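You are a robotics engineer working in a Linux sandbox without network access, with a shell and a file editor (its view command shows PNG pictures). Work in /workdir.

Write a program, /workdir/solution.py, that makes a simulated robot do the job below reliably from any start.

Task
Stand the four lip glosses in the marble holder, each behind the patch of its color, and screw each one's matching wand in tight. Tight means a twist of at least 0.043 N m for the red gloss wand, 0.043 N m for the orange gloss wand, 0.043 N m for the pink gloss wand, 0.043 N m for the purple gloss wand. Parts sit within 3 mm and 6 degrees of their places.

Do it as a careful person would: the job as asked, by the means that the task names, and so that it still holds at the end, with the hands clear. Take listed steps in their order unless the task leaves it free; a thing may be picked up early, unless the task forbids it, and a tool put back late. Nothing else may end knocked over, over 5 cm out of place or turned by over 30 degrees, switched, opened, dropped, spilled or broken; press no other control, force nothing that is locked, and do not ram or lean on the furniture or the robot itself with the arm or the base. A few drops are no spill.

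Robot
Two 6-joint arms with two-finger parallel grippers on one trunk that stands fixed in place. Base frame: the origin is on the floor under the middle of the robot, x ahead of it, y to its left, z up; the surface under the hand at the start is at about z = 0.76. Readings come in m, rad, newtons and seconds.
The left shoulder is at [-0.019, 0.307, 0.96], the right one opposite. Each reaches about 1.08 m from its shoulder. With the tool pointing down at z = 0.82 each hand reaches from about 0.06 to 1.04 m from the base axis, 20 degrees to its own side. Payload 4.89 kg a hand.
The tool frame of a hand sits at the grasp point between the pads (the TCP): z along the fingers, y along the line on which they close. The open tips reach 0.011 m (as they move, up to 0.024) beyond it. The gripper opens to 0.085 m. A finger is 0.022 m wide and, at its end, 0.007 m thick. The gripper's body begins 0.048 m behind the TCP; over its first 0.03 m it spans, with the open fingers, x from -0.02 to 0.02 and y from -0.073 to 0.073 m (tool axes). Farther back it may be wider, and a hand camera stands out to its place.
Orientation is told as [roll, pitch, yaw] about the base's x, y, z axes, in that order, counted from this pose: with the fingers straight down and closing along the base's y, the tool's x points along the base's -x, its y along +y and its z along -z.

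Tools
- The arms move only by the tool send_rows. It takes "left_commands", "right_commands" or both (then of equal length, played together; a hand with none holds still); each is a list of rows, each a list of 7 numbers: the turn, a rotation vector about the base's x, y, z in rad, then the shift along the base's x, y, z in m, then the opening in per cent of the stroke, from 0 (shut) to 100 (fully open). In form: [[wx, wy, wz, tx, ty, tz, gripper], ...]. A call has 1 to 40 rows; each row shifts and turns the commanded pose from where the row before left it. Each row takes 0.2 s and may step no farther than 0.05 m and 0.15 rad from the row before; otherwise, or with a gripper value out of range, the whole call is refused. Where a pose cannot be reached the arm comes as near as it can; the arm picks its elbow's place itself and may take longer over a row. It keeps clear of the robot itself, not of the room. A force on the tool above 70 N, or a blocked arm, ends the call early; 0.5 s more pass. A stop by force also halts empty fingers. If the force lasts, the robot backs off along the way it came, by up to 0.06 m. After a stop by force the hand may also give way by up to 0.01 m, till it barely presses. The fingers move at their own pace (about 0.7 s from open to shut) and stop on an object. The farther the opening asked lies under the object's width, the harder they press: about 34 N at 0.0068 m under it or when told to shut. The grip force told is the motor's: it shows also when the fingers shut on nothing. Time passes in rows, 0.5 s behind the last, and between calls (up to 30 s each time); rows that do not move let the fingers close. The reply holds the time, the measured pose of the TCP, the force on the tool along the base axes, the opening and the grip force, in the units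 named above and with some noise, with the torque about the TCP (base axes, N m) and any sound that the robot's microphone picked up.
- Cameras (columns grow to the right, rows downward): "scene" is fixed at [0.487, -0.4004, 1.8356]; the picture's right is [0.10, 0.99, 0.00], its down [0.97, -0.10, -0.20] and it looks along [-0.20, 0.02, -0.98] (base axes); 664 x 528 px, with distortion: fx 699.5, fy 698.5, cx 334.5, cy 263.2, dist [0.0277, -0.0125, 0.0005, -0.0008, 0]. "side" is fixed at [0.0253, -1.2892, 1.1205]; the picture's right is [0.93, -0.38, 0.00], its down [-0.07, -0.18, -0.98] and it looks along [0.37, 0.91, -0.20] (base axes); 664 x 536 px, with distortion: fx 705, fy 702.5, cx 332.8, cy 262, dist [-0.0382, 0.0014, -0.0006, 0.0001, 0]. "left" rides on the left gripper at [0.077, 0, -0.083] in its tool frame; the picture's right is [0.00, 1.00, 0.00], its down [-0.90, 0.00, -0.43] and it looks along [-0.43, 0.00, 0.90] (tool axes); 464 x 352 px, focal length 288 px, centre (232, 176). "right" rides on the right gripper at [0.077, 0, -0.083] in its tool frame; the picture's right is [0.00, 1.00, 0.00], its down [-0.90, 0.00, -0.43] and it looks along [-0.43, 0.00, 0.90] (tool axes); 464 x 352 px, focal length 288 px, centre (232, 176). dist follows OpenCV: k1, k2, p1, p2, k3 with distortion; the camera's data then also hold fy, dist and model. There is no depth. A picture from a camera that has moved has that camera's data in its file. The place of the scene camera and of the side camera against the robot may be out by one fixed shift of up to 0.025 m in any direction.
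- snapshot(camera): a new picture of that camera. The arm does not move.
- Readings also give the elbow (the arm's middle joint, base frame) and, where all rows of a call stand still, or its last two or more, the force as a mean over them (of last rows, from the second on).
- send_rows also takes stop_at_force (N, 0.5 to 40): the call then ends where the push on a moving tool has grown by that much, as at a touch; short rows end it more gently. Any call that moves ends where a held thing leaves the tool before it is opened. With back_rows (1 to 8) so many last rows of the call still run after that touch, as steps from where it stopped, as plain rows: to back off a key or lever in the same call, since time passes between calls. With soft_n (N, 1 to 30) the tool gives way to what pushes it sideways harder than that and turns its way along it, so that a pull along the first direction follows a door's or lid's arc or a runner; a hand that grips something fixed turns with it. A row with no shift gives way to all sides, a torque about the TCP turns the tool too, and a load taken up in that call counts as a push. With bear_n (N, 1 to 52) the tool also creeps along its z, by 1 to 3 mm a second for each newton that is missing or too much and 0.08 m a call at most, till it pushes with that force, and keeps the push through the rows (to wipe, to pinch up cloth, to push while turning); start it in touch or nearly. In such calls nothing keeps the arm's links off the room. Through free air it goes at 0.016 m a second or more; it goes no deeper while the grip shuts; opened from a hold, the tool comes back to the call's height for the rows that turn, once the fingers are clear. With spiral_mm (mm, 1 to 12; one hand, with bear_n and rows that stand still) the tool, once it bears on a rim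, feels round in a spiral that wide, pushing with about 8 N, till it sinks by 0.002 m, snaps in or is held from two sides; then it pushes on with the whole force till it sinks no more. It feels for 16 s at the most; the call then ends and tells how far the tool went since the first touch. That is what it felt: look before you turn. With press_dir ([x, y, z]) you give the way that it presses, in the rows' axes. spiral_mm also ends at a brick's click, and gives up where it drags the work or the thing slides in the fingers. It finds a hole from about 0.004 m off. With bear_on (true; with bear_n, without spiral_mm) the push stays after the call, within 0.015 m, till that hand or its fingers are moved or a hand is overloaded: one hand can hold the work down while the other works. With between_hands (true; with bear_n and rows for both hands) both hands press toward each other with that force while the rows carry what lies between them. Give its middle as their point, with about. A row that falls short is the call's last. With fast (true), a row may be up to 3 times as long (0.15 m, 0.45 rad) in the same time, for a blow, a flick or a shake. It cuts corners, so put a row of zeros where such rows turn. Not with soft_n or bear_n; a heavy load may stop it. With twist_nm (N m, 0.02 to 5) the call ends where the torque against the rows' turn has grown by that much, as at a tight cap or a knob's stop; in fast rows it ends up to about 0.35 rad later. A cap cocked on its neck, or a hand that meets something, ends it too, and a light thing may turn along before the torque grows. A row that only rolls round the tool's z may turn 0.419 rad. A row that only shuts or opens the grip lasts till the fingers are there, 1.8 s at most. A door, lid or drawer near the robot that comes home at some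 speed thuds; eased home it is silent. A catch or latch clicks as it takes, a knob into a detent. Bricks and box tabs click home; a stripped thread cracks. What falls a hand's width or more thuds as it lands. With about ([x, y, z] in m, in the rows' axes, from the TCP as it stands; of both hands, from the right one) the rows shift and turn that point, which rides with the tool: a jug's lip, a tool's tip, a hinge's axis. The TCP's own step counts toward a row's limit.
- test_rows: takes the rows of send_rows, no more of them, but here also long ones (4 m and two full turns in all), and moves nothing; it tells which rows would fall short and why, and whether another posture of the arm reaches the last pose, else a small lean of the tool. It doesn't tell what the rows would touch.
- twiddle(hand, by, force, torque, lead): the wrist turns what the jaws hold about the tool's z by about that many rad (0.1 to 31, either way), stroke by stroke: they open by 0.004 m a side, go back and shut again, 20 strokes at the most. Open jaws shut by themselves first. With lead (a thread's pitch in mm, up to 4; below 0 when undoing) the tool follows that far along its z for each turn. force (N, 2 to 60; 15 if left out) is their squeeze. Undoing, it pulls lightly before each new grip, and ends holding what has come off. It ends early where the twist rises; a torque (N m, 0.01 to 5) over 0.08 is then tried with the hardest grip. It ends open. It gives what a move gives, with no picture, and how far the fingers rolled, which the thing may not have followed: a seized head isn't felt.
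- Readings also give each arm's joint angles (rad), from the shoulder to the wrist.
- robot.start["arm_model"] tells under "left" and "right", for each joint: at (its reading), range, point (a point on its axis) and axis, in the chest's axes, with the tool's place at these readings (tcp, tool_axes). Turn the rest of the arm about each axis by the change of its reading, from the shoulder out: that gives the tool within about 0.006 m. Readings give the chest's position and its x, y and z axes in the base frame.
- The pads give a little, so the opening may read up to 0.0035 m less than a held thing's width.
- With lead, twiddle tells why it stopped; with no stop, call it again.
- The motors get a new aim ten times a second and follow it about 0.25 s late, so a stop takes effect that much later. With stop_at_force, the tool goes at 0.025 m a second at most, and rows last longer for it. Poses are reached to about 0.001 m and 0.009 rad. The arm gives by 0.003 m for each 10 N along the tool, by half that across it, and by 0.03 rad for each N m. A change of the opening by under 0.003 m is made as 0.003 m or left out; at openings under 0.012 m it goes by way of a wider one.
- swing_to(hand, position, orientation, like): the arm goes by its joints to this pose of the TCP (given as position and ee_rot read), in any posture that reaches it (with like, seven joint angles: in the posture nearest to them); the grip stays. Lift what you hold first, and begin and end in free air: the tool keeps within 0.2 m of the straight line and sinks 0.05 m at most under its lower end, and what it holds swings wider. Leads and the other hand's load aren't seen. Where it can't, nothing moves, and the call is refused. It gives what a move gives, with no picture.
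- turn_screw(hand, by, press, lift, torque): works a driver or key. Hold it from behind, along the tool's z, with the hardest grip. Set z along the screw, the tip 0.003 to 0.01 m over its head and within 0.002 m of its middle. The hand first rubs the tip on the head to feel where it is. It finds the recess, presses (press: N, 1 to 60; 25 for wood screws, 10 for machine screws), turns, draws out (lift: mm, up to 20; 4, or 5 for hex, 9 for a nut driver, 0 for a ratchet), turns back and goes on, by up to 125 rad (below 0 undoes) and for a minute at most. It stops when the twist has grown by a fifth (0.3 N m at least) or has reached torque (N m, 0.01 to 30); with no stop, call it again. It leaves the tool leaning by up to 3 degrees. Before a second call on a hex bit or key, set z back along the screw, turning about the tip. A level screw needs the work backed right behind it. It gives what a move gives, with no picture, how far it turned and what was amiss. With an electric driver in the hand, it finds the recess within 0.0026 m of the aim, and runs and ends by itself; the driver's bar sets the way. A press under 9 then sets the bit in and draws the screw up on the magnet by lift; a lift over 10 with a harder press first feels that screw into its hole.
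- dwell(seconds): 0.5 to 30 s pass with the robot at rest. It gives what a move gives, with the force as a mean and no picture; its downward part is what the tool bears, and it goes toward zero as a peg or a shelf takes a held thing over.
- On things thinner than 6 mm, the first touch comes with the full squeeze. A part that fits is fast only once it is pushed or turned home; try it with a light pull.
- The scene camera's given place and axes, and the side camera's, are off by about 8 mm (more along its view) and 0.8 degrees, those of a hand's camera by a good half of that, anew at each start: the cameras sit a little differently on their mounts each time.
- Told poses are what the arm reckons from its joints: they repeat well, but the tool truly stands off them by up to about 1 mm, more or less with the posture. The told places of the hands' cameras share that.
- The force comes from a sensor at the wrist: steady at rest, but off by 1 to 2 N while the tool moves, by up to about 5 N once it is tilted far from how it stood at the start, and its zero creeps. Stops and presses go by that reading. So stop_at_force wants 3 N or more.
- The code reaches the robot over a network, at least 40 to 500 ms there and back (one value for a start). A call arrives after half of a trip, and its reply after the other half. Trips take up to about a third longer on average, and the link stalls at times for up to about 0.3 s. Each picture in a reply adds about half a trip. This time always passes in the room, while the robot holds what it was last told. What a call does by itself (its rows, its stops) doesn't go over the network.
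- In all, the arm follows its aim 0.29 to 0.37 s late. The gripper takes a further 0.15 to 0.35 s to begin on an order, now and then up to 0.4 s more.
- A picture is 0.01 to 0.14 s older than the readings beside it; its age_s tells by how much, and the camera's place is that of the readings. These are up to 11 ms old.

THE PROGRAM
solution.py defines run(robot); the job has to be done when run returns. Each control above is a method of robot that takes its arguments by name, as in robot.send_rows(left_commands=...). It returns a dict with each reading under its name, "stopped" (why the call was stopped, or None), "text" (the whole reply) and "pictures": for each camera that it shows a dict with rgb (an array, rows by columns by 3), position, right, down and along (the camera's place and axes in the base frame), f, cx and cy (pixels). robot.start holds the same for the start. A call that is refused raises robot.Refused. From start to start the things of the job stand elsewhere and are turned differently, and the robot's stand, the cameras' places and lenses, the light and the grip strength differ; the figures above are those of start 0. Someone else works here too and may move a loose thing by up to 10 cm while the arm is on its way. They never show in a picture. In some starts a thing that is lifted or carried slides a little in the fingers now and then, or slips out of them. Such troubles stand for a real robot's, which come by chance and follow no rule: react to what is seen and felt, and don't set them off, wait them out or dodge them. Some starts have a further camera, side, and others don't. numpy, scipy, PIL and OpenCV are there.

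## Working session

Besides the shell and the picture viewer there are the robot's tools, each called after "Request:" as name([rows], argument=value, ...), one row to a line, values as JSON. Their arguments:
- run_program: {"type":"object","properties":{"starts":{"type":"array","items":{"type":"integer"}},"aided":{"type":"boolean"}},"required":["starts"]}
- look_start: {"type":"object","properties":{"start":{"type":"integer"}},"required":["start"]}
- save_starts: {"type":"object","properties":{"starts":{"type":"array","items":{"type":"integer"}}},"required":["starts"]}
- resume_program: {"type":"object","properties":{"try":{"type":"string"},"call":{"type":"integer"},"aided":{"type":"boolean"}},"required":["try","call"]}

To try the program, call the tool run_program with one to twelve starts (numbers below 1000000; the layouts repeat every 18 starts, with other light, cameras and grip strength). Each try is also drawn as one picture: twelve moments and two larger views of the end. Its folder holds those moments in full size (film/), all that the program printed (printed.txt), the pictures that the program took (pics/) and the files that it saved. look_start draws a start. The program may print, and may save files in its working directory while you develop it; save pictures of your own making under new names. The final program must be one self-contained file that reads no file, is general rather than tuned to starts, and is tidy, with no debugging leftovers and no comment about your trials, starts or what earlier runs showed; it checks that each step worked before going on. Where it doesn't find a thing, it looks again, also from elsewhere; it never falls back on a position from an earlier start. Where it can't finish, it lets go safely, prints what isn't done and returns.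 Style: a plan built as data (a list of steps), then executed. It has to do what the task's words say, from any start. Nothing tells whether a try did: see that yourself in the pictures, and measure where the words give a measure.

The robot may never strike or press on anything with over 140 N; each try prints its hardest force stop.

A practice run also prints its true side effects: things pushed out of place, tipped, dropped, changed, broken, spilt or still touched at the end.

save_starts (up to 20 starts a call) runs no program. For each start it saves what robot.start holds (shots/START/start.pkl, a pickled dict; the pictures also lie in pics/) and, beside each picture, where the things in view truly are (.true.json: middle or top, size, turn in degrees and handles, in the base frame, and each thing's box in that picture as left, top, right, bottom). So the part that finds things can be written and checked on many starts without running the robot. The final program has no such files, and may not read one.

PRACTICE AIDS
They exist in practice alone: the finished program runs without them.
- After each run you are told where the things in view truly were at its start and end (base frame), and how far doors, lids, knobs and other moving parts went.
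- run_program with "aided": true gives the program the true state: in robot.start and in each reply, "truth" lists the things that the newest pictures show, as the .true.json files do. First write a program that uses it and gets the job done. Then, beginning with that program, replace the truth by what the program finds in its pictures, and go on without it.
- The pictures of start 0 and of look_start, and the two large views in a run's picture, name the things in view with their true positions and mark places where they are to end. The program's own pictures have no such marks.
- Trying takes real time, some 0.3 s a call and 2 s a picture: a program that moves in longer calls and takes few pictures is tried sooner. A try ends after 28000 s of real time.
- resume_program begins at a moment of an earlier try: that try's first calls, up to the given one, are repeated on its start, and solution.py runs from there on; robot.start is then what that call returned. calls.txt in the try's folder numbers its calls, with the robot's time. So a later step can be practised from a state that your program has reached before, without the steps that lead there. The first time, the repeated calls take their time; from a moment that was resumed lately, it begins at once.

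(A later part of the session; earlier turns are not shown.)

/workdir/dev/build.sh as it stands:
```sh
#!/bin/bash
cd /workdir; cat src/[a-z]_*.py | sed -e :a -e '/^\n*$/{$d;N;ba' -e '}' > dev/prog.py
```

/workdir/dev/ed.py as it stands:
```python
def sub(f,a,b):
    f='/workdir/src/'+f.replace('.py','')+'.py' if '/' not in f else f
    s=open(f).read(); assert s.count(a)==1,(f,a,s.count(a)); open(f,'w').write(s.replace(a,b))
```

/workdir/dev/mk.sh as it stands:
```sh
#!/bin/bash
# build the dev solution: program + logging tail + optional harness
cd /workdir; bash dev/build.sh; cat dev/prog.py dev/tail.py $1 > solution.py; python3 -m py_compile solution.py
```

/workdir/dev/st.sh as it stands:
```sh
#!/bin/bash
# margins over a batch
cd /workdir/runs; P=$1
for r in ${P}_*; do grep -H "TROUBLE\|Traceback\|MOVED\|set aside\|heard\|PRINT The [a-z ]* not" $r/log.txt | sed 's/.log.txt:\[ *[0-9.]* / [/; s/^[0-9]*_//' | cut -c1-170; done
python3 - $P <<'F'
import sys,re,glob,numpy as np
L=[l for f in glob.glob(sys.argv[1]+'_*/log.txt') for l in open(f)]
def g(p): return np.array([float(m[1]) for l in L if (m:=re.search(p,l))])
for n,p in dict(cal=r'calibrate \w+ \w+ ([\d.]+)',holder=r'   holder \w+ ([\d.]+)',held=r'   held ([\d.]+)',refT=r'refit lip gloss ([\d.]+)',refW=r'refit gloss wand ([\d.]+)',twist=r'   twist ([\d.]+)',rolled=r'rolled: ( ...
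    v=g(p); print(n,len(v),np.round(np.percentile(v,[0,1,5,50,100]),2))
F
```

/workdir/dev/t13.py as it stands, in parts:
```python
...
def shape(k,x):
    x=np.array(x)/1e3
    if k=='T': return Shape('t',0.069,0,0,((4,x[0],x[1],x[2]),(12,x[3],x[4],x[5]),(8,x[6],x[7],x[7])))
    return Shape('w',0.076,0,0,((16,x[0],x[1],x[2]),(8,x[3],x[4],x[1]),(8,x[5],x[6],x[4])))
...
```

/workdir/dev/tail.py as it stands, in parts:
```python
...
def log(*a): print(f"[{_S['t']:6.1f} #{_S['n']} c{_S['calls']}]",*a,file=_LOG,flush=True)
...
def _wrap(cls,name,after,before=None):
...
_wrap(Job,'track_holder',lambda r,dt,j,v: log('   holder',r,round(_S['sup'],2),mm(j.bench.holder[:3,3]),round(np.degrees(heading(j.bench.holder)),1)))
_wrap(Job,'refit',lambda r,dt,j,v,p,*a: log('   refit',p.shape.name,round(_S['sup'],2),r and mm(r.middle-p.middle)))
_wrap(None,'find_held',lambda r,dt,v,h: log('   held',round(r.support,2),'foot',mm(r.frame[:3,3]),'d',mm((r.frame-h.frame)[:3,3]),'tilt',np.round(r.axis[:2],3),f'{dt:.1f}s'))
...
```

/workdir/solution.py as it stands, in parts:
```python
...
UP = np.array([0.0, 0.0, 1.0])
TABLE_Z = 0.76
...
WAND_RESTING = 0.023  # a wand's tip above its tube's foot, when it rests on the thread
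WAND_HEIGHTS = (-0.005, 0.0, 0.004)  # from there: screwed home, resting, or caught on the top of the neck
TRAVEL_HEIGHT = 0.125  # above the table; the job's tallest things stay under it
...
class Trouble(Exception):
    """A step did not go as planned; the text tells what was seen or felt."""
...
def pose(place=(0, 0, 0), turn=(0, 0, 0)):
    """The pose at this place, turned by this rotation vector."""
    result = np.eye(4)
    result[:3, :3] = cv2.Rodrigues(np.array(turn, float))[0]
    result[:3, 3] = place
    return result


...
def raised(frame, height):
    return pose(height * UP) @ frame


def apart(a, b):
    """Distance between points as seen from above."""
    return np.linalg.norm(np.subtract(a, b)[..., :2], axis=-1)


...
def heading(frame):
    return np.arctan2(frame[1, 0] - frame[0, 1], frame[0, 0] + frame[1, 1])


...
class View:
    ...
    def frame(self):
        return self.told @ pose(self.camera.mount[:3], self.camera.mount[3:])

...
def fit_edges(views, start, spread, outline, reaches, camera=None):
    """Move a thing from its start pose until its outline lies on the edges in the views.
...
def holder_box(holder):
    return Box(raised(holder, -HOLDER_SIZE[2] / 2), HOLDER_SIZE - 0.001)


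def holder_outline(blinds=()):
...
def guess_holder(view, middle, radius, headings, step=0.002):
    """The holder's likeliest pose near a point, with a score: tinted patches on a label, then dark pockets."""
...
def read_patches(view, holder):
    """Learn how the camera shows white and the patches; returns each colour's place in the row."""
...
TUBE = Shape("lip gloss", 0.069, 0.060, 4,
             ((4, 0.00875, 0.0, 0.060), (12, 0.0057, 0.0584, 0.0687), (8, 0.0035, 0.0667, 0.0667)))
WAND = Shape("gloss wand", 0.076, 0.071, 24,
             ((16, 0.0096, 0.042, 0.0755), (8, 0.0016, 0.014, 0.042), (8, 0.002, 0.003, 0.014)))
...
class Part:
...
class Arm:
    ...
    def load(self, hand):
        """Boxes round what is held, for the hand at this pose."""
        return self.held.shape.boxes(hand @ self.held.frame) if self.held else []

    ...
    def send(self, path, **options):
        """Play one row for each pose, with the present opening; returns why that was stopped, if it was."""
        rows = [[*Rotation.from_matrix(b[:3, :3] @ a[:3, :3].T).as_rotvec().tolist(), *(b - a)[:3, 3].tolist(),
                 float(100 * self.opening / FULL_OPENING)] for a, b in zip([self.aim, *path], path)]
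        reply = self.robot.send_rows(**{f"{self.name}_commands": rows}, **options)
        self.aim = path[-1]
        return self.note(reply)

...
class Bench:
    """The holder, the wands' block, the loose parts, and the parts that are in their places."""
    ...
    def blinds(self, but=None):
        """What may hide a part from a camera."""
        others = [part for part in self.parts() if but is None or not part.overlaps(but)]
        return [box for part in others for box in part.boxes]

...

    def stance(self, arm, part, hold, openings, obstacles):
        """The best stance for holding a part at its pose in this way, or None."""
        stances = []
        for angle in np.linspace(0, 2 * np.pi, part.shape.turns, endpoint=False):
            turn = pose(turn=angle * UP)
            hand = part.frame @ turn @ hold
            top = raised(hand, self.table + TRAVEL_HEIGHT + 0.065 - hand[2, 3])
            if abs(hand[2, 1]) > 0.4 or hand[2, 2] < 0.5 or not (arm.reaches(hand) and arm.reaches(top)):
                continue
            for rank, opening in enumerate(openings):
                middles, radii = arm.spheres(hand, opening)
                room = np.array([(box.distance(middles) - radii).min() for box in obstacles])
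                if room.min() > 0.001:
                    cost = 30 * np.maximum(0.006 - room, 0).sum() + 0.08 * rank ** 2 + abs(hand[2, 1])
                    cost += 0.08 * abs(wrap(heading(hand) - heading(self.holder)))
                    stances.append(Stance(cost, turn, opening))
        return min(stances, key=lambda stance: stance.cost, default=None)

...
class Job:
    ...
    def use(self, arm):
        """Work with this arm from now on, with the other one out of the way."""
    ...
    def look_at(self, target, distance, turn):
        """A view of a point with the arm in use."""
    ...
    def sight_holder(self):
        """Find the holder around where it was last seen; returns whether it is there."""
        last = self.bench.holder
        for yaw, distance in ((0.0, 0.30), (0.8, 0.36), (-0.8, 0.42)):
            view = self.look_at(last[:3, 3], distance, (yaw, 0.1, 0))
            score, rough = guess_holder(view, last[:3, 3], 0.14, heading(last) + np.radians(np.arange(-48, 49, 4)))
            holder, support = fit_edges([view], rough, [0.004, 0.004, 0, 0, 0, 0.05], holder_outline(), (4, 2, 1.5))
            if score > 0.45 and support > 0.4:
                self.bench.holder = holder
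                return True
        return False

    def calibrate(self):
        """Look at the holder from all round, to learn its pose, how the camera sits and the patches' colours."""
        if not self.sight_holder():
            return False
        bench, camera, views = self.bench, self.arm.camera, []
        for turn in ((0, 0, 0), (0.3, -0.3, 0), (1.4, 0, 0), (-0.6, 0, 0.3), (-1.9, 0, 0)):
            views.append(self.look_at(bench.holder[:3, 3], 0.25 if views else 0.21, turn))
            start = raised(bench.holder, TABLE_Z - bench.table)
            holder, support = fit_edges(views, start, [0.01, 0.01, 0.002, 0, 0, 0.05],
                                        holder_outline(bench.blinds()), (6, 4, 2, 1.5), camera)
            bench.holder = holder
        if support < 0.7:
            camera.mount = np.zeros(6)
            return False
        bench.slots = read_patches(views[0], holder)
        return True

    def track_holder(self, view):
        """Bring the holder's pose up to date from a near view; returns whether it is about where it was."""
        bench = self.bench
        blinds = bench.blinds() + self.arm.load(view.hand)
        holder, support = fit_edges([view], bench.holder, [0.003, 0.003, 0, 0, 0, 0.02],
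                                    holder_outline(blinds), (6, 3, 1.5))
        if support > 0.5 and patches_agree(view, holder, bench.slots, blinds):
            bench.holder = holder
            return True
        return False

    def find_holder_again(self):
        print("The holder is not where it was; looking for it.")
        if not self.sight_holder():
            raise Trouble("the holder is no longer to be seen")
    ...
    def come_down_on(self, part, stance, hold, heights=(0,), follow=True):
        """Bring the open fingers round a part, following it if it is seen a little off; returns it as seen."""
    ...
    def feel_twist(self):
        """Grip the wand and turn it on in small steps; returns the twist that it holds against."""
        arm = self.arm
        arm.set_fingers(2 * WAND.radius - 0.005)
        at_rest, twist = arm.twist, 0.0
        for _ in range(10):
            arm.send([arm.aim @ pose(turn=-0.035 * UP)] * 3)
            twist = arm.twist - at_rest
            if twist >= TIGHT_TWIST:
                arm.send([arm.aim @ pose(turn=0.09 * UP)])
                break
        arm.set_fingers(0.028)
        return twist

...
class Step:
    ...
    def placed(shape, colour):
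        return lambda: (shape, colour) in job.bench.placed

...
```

```bash
cd /workdir/dev; python3 - <<'E'
from ed import sub
sub('g_job','''        last = self.bench.holder
        for yaw, distance in ((0.0, 0.30), (0.8, 0.36), (-0.8, 0.42)):
            view = self.look_at(last[:3, 3], distance, (yaw, 0.1, 0))
            score, rough = guess_holder(view, last[:3, 3], 0.14, heading(last) + np.radians(np.arange(-48, 49, 4)))
            holder, support = fit_edges([view], rough, [0.004, 0.004, 0, 0, 0, 0.05], holder_outline(), (4, 2, 1.5))
            if score > 0.45 and support > 0.4:
                self.bench.holder = holder
                return True
        return False
''','''        bench, last = self.bench, self.bench.holder
        headings = heading(last) + np.radians(np.arange(-48, 49, 4))
        for yaw, distance in ((0.0, 0.30), (0.8, 0.36), (-0.8, 0.42)):
            view = self.look_at(last[:3, 3], distance, (yaw, 0.1, 0))
            score, bench.holder = guess_holder(view, last[:3, 3], 0.14, headings)
            bench.holder, support = fit_edges([view], bench.holder, [0.004, 0.004, 0, 0, 0, 0.05],
                                              holder_outline(bench.blinds() + self.arm.load(view.hand)), (4, 2, 1.5))
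            # Either will do: parts in the pockets spoil the score, and an uncalibrated camera the support.
            if max(score, support) > 0.6:
                return True
            bench.holder = last
        return False
''')
sub('g_job','''        if not self.sight_holder():
            return False
        bench, camera, views = self.bench, self.arm.camera, []
        for turn in ((0, 0, 0), (0.3, -0.3, 0), (1.4, 0, 0), (-0.6, 0, 0.3), (-1.9, 0, 0)):
            views.append(self.look_at(bench.holder[:3, 3], 0.25 if views else 0.21, turn))
            start = raised(bench.holder, TABLE_Z - bench.table)
            holder, support = fit_edges(views, start, [0.01, 0.01, 0.002, 0, 0, 0.05],
                                        holder_outline(bench.blinds()), (6, 4, 2, 1.5), camera)
            bench.holder = holder
        if support < 0.7:
            camera.mount = np.zeros(6)
            return False
        bench.slots = read_patches(views[0], holder)
        return True
''','''        bench, camera, views, last = self.bench, self.arm.camera, [], self.bench.holder
        if not self.sight_holder():
            return False
        for turn in ((0, 0, 0), (0.3, -0.3, 0), (1.4, 0, 0), (-0.6, 0, 0.3), (-1.9, 0, 0)):
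            views.append(self.look_at(bench.holder[:3, 3], 0.25 if views else 0.21, turn))
            start = raised(bench.holder, TABLE_Z - bench.table)
            bench.holder, support = fit_edges(views, start, [0.01, 0.01, 0.002, 0, 0, 0.05],
                                              holder_outline(bench.blinds()), (6, 4, 2, 1.5), camera)
        if support < 0.7:
            bench.holder, camera.mount = last, np.zeros(6)
            return False
        bench.slots = read_patches(views[0], bench.holder)
        return True
''')
sub('g_job','''        bench = self.bench
        wand, hold = Part(WAND, raised(bench.holder @ bench.placed[TUBE, colour], WAND_RESTING)), pose((0, 0, 0.080))
        obstacles = [box for box in bench.obstacles() if apart(box.frame[:3, 3], wand.middle) > 0.007]
        for arm in self.arms:
            if stance := bench.stance(arm, wand, hold, (0.032,), obstacles):
                break
        else:
            raise Trouble(f"neither hand gets squarely over the {colour} gloss wand")
        self.use(arm)
        try:
            self.come_down_on(wand, stance, hold, WAND_HEIGHTS, follow=False)
''','''        def wand():
            return Part(WAND, raised(bench.holder @ bench.placed[TUBE, colour], WAND_RESTING))

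        bench, hold = self.bench, pose((0, 0, 0.080))
        obstacles = [box for box in bench.obstacles() if apart(box.frame[:3, 3], wand().middle) > 0.007]
        for arm in self.arms:
            if stance := bench.stance(arm, wand(), hold, (0.032,), obstacles, hanging=0.03):
                break
        else:
            raise Trouble(f"neither hand gets squarely over the {colour} gloss wand")
        self.use(arm)
        try:
            self.come_down_on(wand(), stance, hold, WAND_HEIGHTS, follow=False)
''')
sub('f_bench','''    def stance(self, arm, part, hold, openings, obstacles):
        """The best stance for holding a part at its pose in this way, or None."""
''','''    def stance(self, arm, part, hold, openings, obstacles, hanging=0.065):
        """The best stance for holding a part at its pose in this way, or None.

        The arm must also be able to rise until what hangs this far under the hand is at travel height.
        """
''')
sub('f_bench','self.table + TRAVEL_HEIGHT + 0.065 - hand[2, 3]','self.table + TRAVEL_HEIGHT + hanging - hand[2, 3]')
sub('g_job','''        for _ in range(10):
            arm.send([arm.aim @ pose(turn=-0.035 * UP)] * 3)
''','''        for _ in range(16):
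            arm.send([arm.aim @ pose(turn=-0.015 * UP)] * 3)
''')
sub('/workdir/dev/tail.py',"log('   refit',p.shape.name,round(_S['sup'],2),","log('   refit',p.shape.name,round(r.support if r else -_S['sup'],2),")
E
cat > lefty.py <<'E'

# ================= DEV: make the left arm do the pink and purple parts
_st=Bench.stance
def _s2(b,arm,part,hold,*a,**k):
    if arm.name=='right' and _S.get('colour') in _LEFTY and part.shape.name in _LEFTS and part.upright and holder_box(b.holder).distance(part.frame[:3,3])<0.001: return None
    return _st(b,arm,part,hold,*a,**k)
_LEFTY=('purple','orange'); _LEFTS=('gloss wand',)
Bench.stance=_s2
_wrap(Job,'bring',None,lambda j,s,c: _S.update(colour=None))
_wrap(Job,'tighten',None,lambda j,c: _S.update(colour=c))
E
cd ..; bash dev/mk.sh dev/lefty.py; grep -n "def feel_twist" -A14 solution.py
```

```text
1397:    def feel_twist(self):
1398-        """Grip the wand and turn it on in small steps; returns the twist that it holds against."""
1399-        arm = self.arm
1400-        arm.set_fingers(2 * WAND.radius - 0.005)
1401-        at_rest, twist = arm.twist, 0.0
1402-        for _ in range(16):
1403-            arm.send([arm.aim @ pose(turn=-0.015 * UP)] * 3)
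1404-            twist = arm.twist - at_rest
1405-            if twist >= TIGHT_TWIST:
1406-                arm.send([arm.aim @ pose(turn=0.09 * UP)])
1407-                break
1408-        arm.set_fingers(0.028)
1409-        return twist
1410-
1411-    def tighten(self, colour):
```

Request:
run_program(starts=[101,110,103], aided=true)

```text
start 101: the program ran to its end; ended at 708 s after 259 calls; force stops 0; side effects: none; picture: runs/025_start101/film.png
truly, at the start (base frame, m): red lip gloss middle [0.672, 0.192, 0.794], turned -25.0 degrees; orange lip gloss middle [0.586, 0.042, 0.794], turned -52.0 degrees; pink lip gloss middle [0.659, 0.23, 0.794], turned -144.0 degrees; purple lip gloss middle [0.592, 0.23, 0.794], turned -160.0 degrees; red gloss wand middle [0.893, -0.072, 0.808], turned -67.0 degrees; orange gloss wand middle [0.816, -0.104, 0.808], turned -67.0 degrees; pink gloss wand middle [0.932, -0.056, 0.808], turned -67.0 degrees; purple gloss wand middle [0.855, -0.088, 0.808], turned -67.0 degrees; brush washing bowl middle [0.806, 0.396, 0.786], turned -45.0 degrees; wand block middle [0.874, -0.08, 0.786], turned -67.0 degrees; face cloth middle [0.631, 0.559, 0.763], its own corners [[0.441, 0.547, 0.764], [0.635, 0.374, 0.763], [0.812, 0.568, 0.763], [0.619, 0.741, 0.765]], 100% lying open; marble holder middle [0.764, 0.071, 0.778], turned -45.0 degrees
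truly, at the end (base frame, m): red lip gloss middle [0.725, 0.129, 0.805], turned -45.0 degrees; orange lip gloss middle [0.757, 0.097, 0.805], turned -45.0 degrees; pink lip gloss middle [0.79, 0.064, 0.805], turned -135.0 degrees; purple lip gloss middle [0.822, 0.032, 0.805], turned -135.0 degrees; red gloss wand middle [0.725, 0.129, 0.826], turned -67.0 degrees; orange gloss wand middle [0.757, 0.097, 0.826], turned -23.0 degrees; pink gloss wand middle [0.79, 0.064, 0.826], turned -38.0 degrees; purple gloss wand middle [0.822, 0.032, 0.826], turned -33.0 degrees; face cloth middle [0.631, 0.559, 0.763], its own corners [[0.441, 0.547, 0.764], [0.635, 0.374, 0.763], [0.812, 0.568, 0.763], [0.619, 0.741, 0.765]], 100% lying open
truly, parts that move: silver hair clip arm turns from 0 (shut) to 24 (open) degrees: -0 at the start, -0 to -0 on the way, -0 at the end; gold hair clip arm turns from 0 (shut) to 24 (open) degrees: -0 at the start, -0 to -0 on the way, -0 at the end; mirror head turns from 0 (shut) to 180 (open) degrees: 0 at the start, 0 to 0 on the way, 0 at the end; mirror light knob turns from 0 (shut) to 120 (open) degrees: 0 at the start, 0 to 0 on the way, 0 at the end
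All steps are done.

start 110: the program ran to its end; ended at 667 s after 258 calls; force stops 0; side effects: none; picture: runs/025_start110/film.png
truly, at the start (base frame, m): red lip gloss middle [0.717, 0.237, 0.794], turned 133.0 degrees; orange lip gloss middle [0.531, 0.147, 0.794], turned -83.0 degrees; pink lip gloss middle [0.614, 0.178, 0.794], turned -82.0 degrees; purple lip gloss middle [0.672, 0.2, 0.794], turned 8.0 degrees; red gloss wand middle [0.867, -0.111, 0.808], turned -55.0 degrees; orange gloss wand middle [0.799, -0.16, 0.808], turned -55.0 degrees; pink gloss wand middle [0.902, -0.087, 0.808], turned -55.0 degrees; purple gloss wand middle [0.833, -0.136, 0.808], turned -55.0 degrees; brush washing bowl middle [0.806, 0.396, 0.786], turned -45.0 degrees; face cloth middle [0.631, 0.559, 0.763], its own corners [[0.441, 0.547, 0.764], [0.635, 0.374, 0.763], [0.812, 0.568, 0.763], [0.619, 0.741, 0.765]], 100% lying open; silver hair clip arm middle [0.971, 0.385, 0.84], turned to -0.0 degrees (shut 0.0, open 24.0); hair clip middle [0.972, 0.385, 0.838], turned -51.0 degrees; gold hair clip arm middle [0.986, 0.4, 0.84], turned to -0.0 degrees (shut 0.0, open 24.0); hair clip middle [0.986, 0.4, 0.838], turned -43.0 degrees; black hair clip arm middle [1.001, 0.414, 0.84], turned to -0.0 degrees (shut 0.0, open 24.0); hair clip middle [1.001, 0.414, 0.838], turned -35.0 degrees
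truly, at the end (base frame, m): red lip gloss middle [0.724, 0.13, 0.805], turned 135.0 degrees; orange lip gloss middle [0.757, 0.097, 0.805], turned -45.0 degrees; pink lip gloss middle [0.79, 0.064, 0.804], turned -46.0 degrees; purple lip gloss middle [0.822, 0.032, 0.805], turned 45.0 degrees; red gloss wand middle [0.724, 0.13, 0.826], turned -54.0 degrees; orange gloss wand middle [0.757, 0.097, 0.826], turned -11.0 degrees; pink gloss wand middle [0.79, 0.064, 0.826], turned -11.0 degrees; purple gloss wand middle [0.822, 0.032, 0.826], turned -16.0 degrees; face cloth middle [0.631, 0.559, 0.763], its own corners [[0.441, 0.547, 0.764], [0.635, 0.374, 0.763], [0.812, 0.568, 0.763], [0.619, 0.741, 0.765]], 100% lying open
truly, parts that move: silver hair clip arm turns from 0 (shut) to 24 (open) degrees: -0 at the start, -0 to -0 on the way, -0 at the end; gold hair clip arm turns from 0 (shut) to 24 (open) degrees: -0 at the start, -0 to -0 on the way, -0 at the end; black hair clip arm turns from 0 (shut) to 24 (open) degrees: -0 at the start, -0 to -0 on the way, -0 at the end; mirror light knob turns from 0 (shut) to 120 (open) degrees: 0 at the start, 0 to 0 on the way, 0 at the end
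All steps are done.

start 103: the program ran to its end; ended at 594 s after 261 calls; force stops 0; side effects: none; picture: runs/025_start103/film.png
truly, at the start (base frame, m): red lip gloss middle [0.649, 0.004, 0.794], turned -46.0 degrees; orange lip gloss middle [0.56, 0.039, 0.794], turned -29.0 degrees; pink lip gloss middle [0.568, -0.083, 0.794], turned 108.0 degrees; purple lip gloss middle [0.628, -0.041, 0.794], turned -46.0 degrees; red gloss wand middle [0.884, -0.169, 0.808], turned -53.0 degrees; orange gloss wand middle [0.817, -0.22, 0.808], turned -53.0 degrees; pink gloss wand middle [0.917, -0.144, 0.808], turned -53.0 degrees; purple gloss wand middle [0.851, -0.195, 0.808], turned -53.0 degrees; brush washing bowl middle [0.806, 0.255, 0.786], turned -45.0 degrees; marble holder middle [0.764, -0.071, 0.778], turned -45.0 degrees; face cloth middle [0.631, 0.417, 0.763], its own corners [[0.441, 0.406, 0.764], [0.635, 0.232, 0.763], [0.812, 0.426, 0.763], [0.619, 0.599, 0.765]], 100% lying open; silver hair clip arm middle [0.971, 0.243, 0.84], turned to -0.0 degrees (shut 0.0, open 24.0); hair clip middle [0.972, 0.243, 0.838], turned -51.0 degrees; bangle middle [0.948, 0.057, 0.765], turned -45.0 degrees; wand block middle [0.867, -0.182, 0.786], turned -53.0 degrees; hair clip middle [0.986, 0.258, 0.838], turned -43.0 degrees
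truly, at the end (base frame, m): red lip gloss middle [0.725, -0.012, 0.805], turned -45.0 degrees; orange lip gloss middle [0.757, -0.045, 0.805], turned -45.0 degrees; pink lip gloss middle [0.79, -0.077, 0.805], turned 135.0 degrees; purple lip gloss middle [0.822, -0.109, 0.805], turned -45.0 degrees; red gloss wand middle [0.725, -0.012, 0.826], turned -55.0 degrees; orange gloss wand middle [0.757, -0.045, 0.826], turned -3.0 degrees; pink gloss wand middle [0.79, -0.077, 0.826], turned -5.0 degrees; purple gloss wand middle [0.822, -0.109, 0.831], turned -53.0 degrees; face cloth middle [0.631, 0.417, 0.763], its own corners [[0.441, 0.406, 0.764], [0.635, 0.232, 0.763], [0.812, 0.426, 0.763], [0.619, 0.599, 0.765]], 100% lying open
truly, parts that move: silver hair clip arm turns from 0 (shut) to 24 (open) degrees: -0 at the start, -0 to -0 on the way, -0 at the end; gold hair clip arm turns from 0 (shut) to 24 (open) degrees: -0 at the start, -0 to -0 on the way, -0 at the end; mirror light knob turns from 0 (shut) to 120 (open) degrees: 0 at the start, 0 to 0 on the way, 0 at the end
Not done: screw the purple gloss wand in tight.
```

```bash
cd /workdir; bash dev/st.sh 025 | cut -c1-150 | awk '!s[substr($0,index($0,"]"))]++'; grep -h "calibrate\|guess" runs/025_*/log.txt | cut -c1-150; grep -h "   twist\|twiddle" runs/025_*/log.txt | sed 's/.*twist \([0-9]\)/\1/; s/.*twiddle \([a-z]*\).*rolled: \([0-9.]*\).*/\1 \2/' | cut -c1-100
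```

```text
start103 [#70 c242] !!!! TROUBLE neither hand gets squarely over the purple gloss wand
cal 6 [0.9  0.9  0.9  0.93 0.95]
[   3.0 #1 c2] guess 0.82 [0.791 0.073 0.796] 45.0 0.5s
[   7.1 #2 c4] guess 0.85 [0.757 0.071 0.796] 45.0 0.2s
[  26.4 #7 c14] calibrate right True 0.95 [-4.4, 3.1, 0.4, -5.3, -1.8, -2.6] [764.2, 69.6, 797.7] 45.0
[ 366.8 #54 c164] guess 0.45 [0.77  0.068 0.798] 44.9 0.2s
[ 386.1 #59 c174] calibrate left True 0.9 [4.3, -0.6, -10.9, 0.4, 4.2, 2.4] [763.4, 70.3, 797.2] 44.9
[   3.7 #1 c2] guess 0.83 [ 0.77  -0.068  0.796] 45.0 0.5s
[   8.0 #2 c4] guess 0.86 [ 0.762 -0.072  0.796] 45.0 0.2s
[  26.2 #7 c14] calibrate right True 0.93 [-0.5, 3.4, -2.7, -1.5, 0.0, 0.2] [763.6, -69.3, 796.6] 45.0
[ 344.1 #54 c167] guess 0.5 [ 0.761 -0.067  0.797] 44.9 0.2s
[ 362.1 #59 c177] calibrate left True 0.9 [-2.1, 1.3, -1.5, 2.2, -6.5, -4.2] [763.7, -70.5, 797.1] 45.1
[   2.9 #1 c2] guess 0.84 [0.788 0.067 0.796] 45.0 0.5s
[   6.5 #2 c4] guess 0.81 [0.764 0.069 0.796] 45.0 0.2s
[  24.4 #7 c14] calibrate right True 0.95 [0.8, 1.4, 12.5, 5.3, 2.7, -1.8] [764.6, 71.7, 797.3] 44.9
[ 344.8 #54 c166] guess 0.46 [0.762 0.069 0.797] 44.9 0.2s
[ 362.8 #59 c176] calibrate left True 0.93 [-2.3, 0.5, -1.6, -4.2, 6.2, 3.4] [763.7, 69.7, 796.6] 44.9
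right 12.514
0.2 [0.01, 0.01, 0.01, 0.01, 0.01, 0.21, -0.01, 0.0]
left 12.357
0.17 [0.0, 0.02, 0.02, 0.02, 0.02, 0.02, 0.17, 0.0, 0.0]
right 12.531
0.16 [-0.01, -0.01, 0.0, -0.01, -0.01, 0.15, -0.01, 0.0]
left 12.531
0.22 [0.0, -0.02, -0.01, -0.02, -0.01, -0.01, 0.22, 0.0, 0.0]
right 12.636
0.17 [0.0, 0.0, 0.01, 0.02, 0.02, 0.11, 0.17, -0.01, 0.0]
left 12.427
0.18 [0.03, 0.01, -0.01, 0.0, 0.13, 0.21, 0.01, 0.01]
right 12.549
0.19 [0.02, -0.01, 0.0, -0.01, -0.01, 0.0, 0.06, 0.21, 0.0, 0.01]
right 12.723
0.15 [0.01, 0.0, 0.03, 0.03, 0.03, 0.08, 0.12, 0.16, 0.01, 0.02]
left 12.235
0.16 [-0.01, 0.0, 0.0, 0.01, 0.0, 0.08, 0.15, -0.01, 0.0]
right 12.514
0.12 [0.02, 0.02, 0.03, 0.01, 0.03, 0.1, 0.14, 0.01, 0.01]
left 12.252
0.14 [-0.01, -0.01, -0.01, -0.01, 0.13, -0.02, -0.02]
```

```bash
cd /workdir; ls; ls dev src; bash dev/build.sh; wc -l dev/prog.py; awk 'length>120' dev/prog.py; cat dev/mk.sh; cat dev/st.sh
```

```text
__pycache__
dev
pics
runs
shots
solution.py
src
start0
dev:
aided.py
aided2.py
aided3.py
build.sh
cal.py
cc.py
common.py
data.py
dl.sh
drop.py
ed.py
ev.py
io_.py
kv.py
lefty.py
m0.png
m1.png
m2.png
mk.sh
pl.py
prog.py
prog_old.py
pt.py
res.py
sg.py
sh.py
shift.py
st.sh
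t1.py
t10.py
t11.py
t12.py
t13.py
t14.py
t15.py
t16.py
t17.py
t18.py
t19.py
t2.py
t3.py
t4.py
t5.py
t6.py
t7.py
t8.py
t9.py
tail.py
twice.py
x1.py
x2.py
z.png
z2.png

src:
a_head.py
b_view.py
c_holder.py
d_parts.py
e_arm.py
f_bench.py
g_job.py
h_plan.py
1534 dev/prog.py
#!/bin/bash
# build the dev solution: program + logging tail + optional harness
cd /workdir; bash dev/build.sh; cat dev/prog.py dev/tail.py $1 > solution.py; python3 -m py_compile solution.py
#!/bin/bash
# margins over a batch
cd /workdir/runs; P=$1
for r in ${P}_*; do grep -H "TROUBLE\|Traceback\|MOVED\|set aside\|heard\|PRINT The [a-z ]* not" $r/log.txt | sed 's/.log.txt:\[ *[0-9.]* / [/; s/^[0-9]*_//' | cut -c1-170; done
python3 - $P <<'F'
import sys,re,glob,numpy as np
L=[l for f in glob.glob(sys.argv[1]+'_*/log.txt') for l in open(f)]
def g(p): return np.array([float(m[1]) for l in L if (m:=re.search(p,l))])
for n,p in dict(cal=r'calibrate \w+ \w+ ([\d.]+)',holder=r'   holder \w+ ([\d.]+)',held=r'   held ([\d.]+)',refT=r'refit lip gloss ([\d.]+)',refW=r'refit gloss wand ([\d.]+)',twist=r'   twist ([\d.]+)',rolled=r'rolled: ([\d.]+)',colT=r'  lU\* .* \w+\+([\d.]+)',colW=r'  gU\* .* \w+\+([\d.]+)',supT=r'  lU\* .* s([\d.]+)',supW=r'  gU\* .* s([\d.]+)').items():
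    v=g(p); print(n,len(v),np.round(np.percentile(v,[0,1,5,50,100]),2))
F
```

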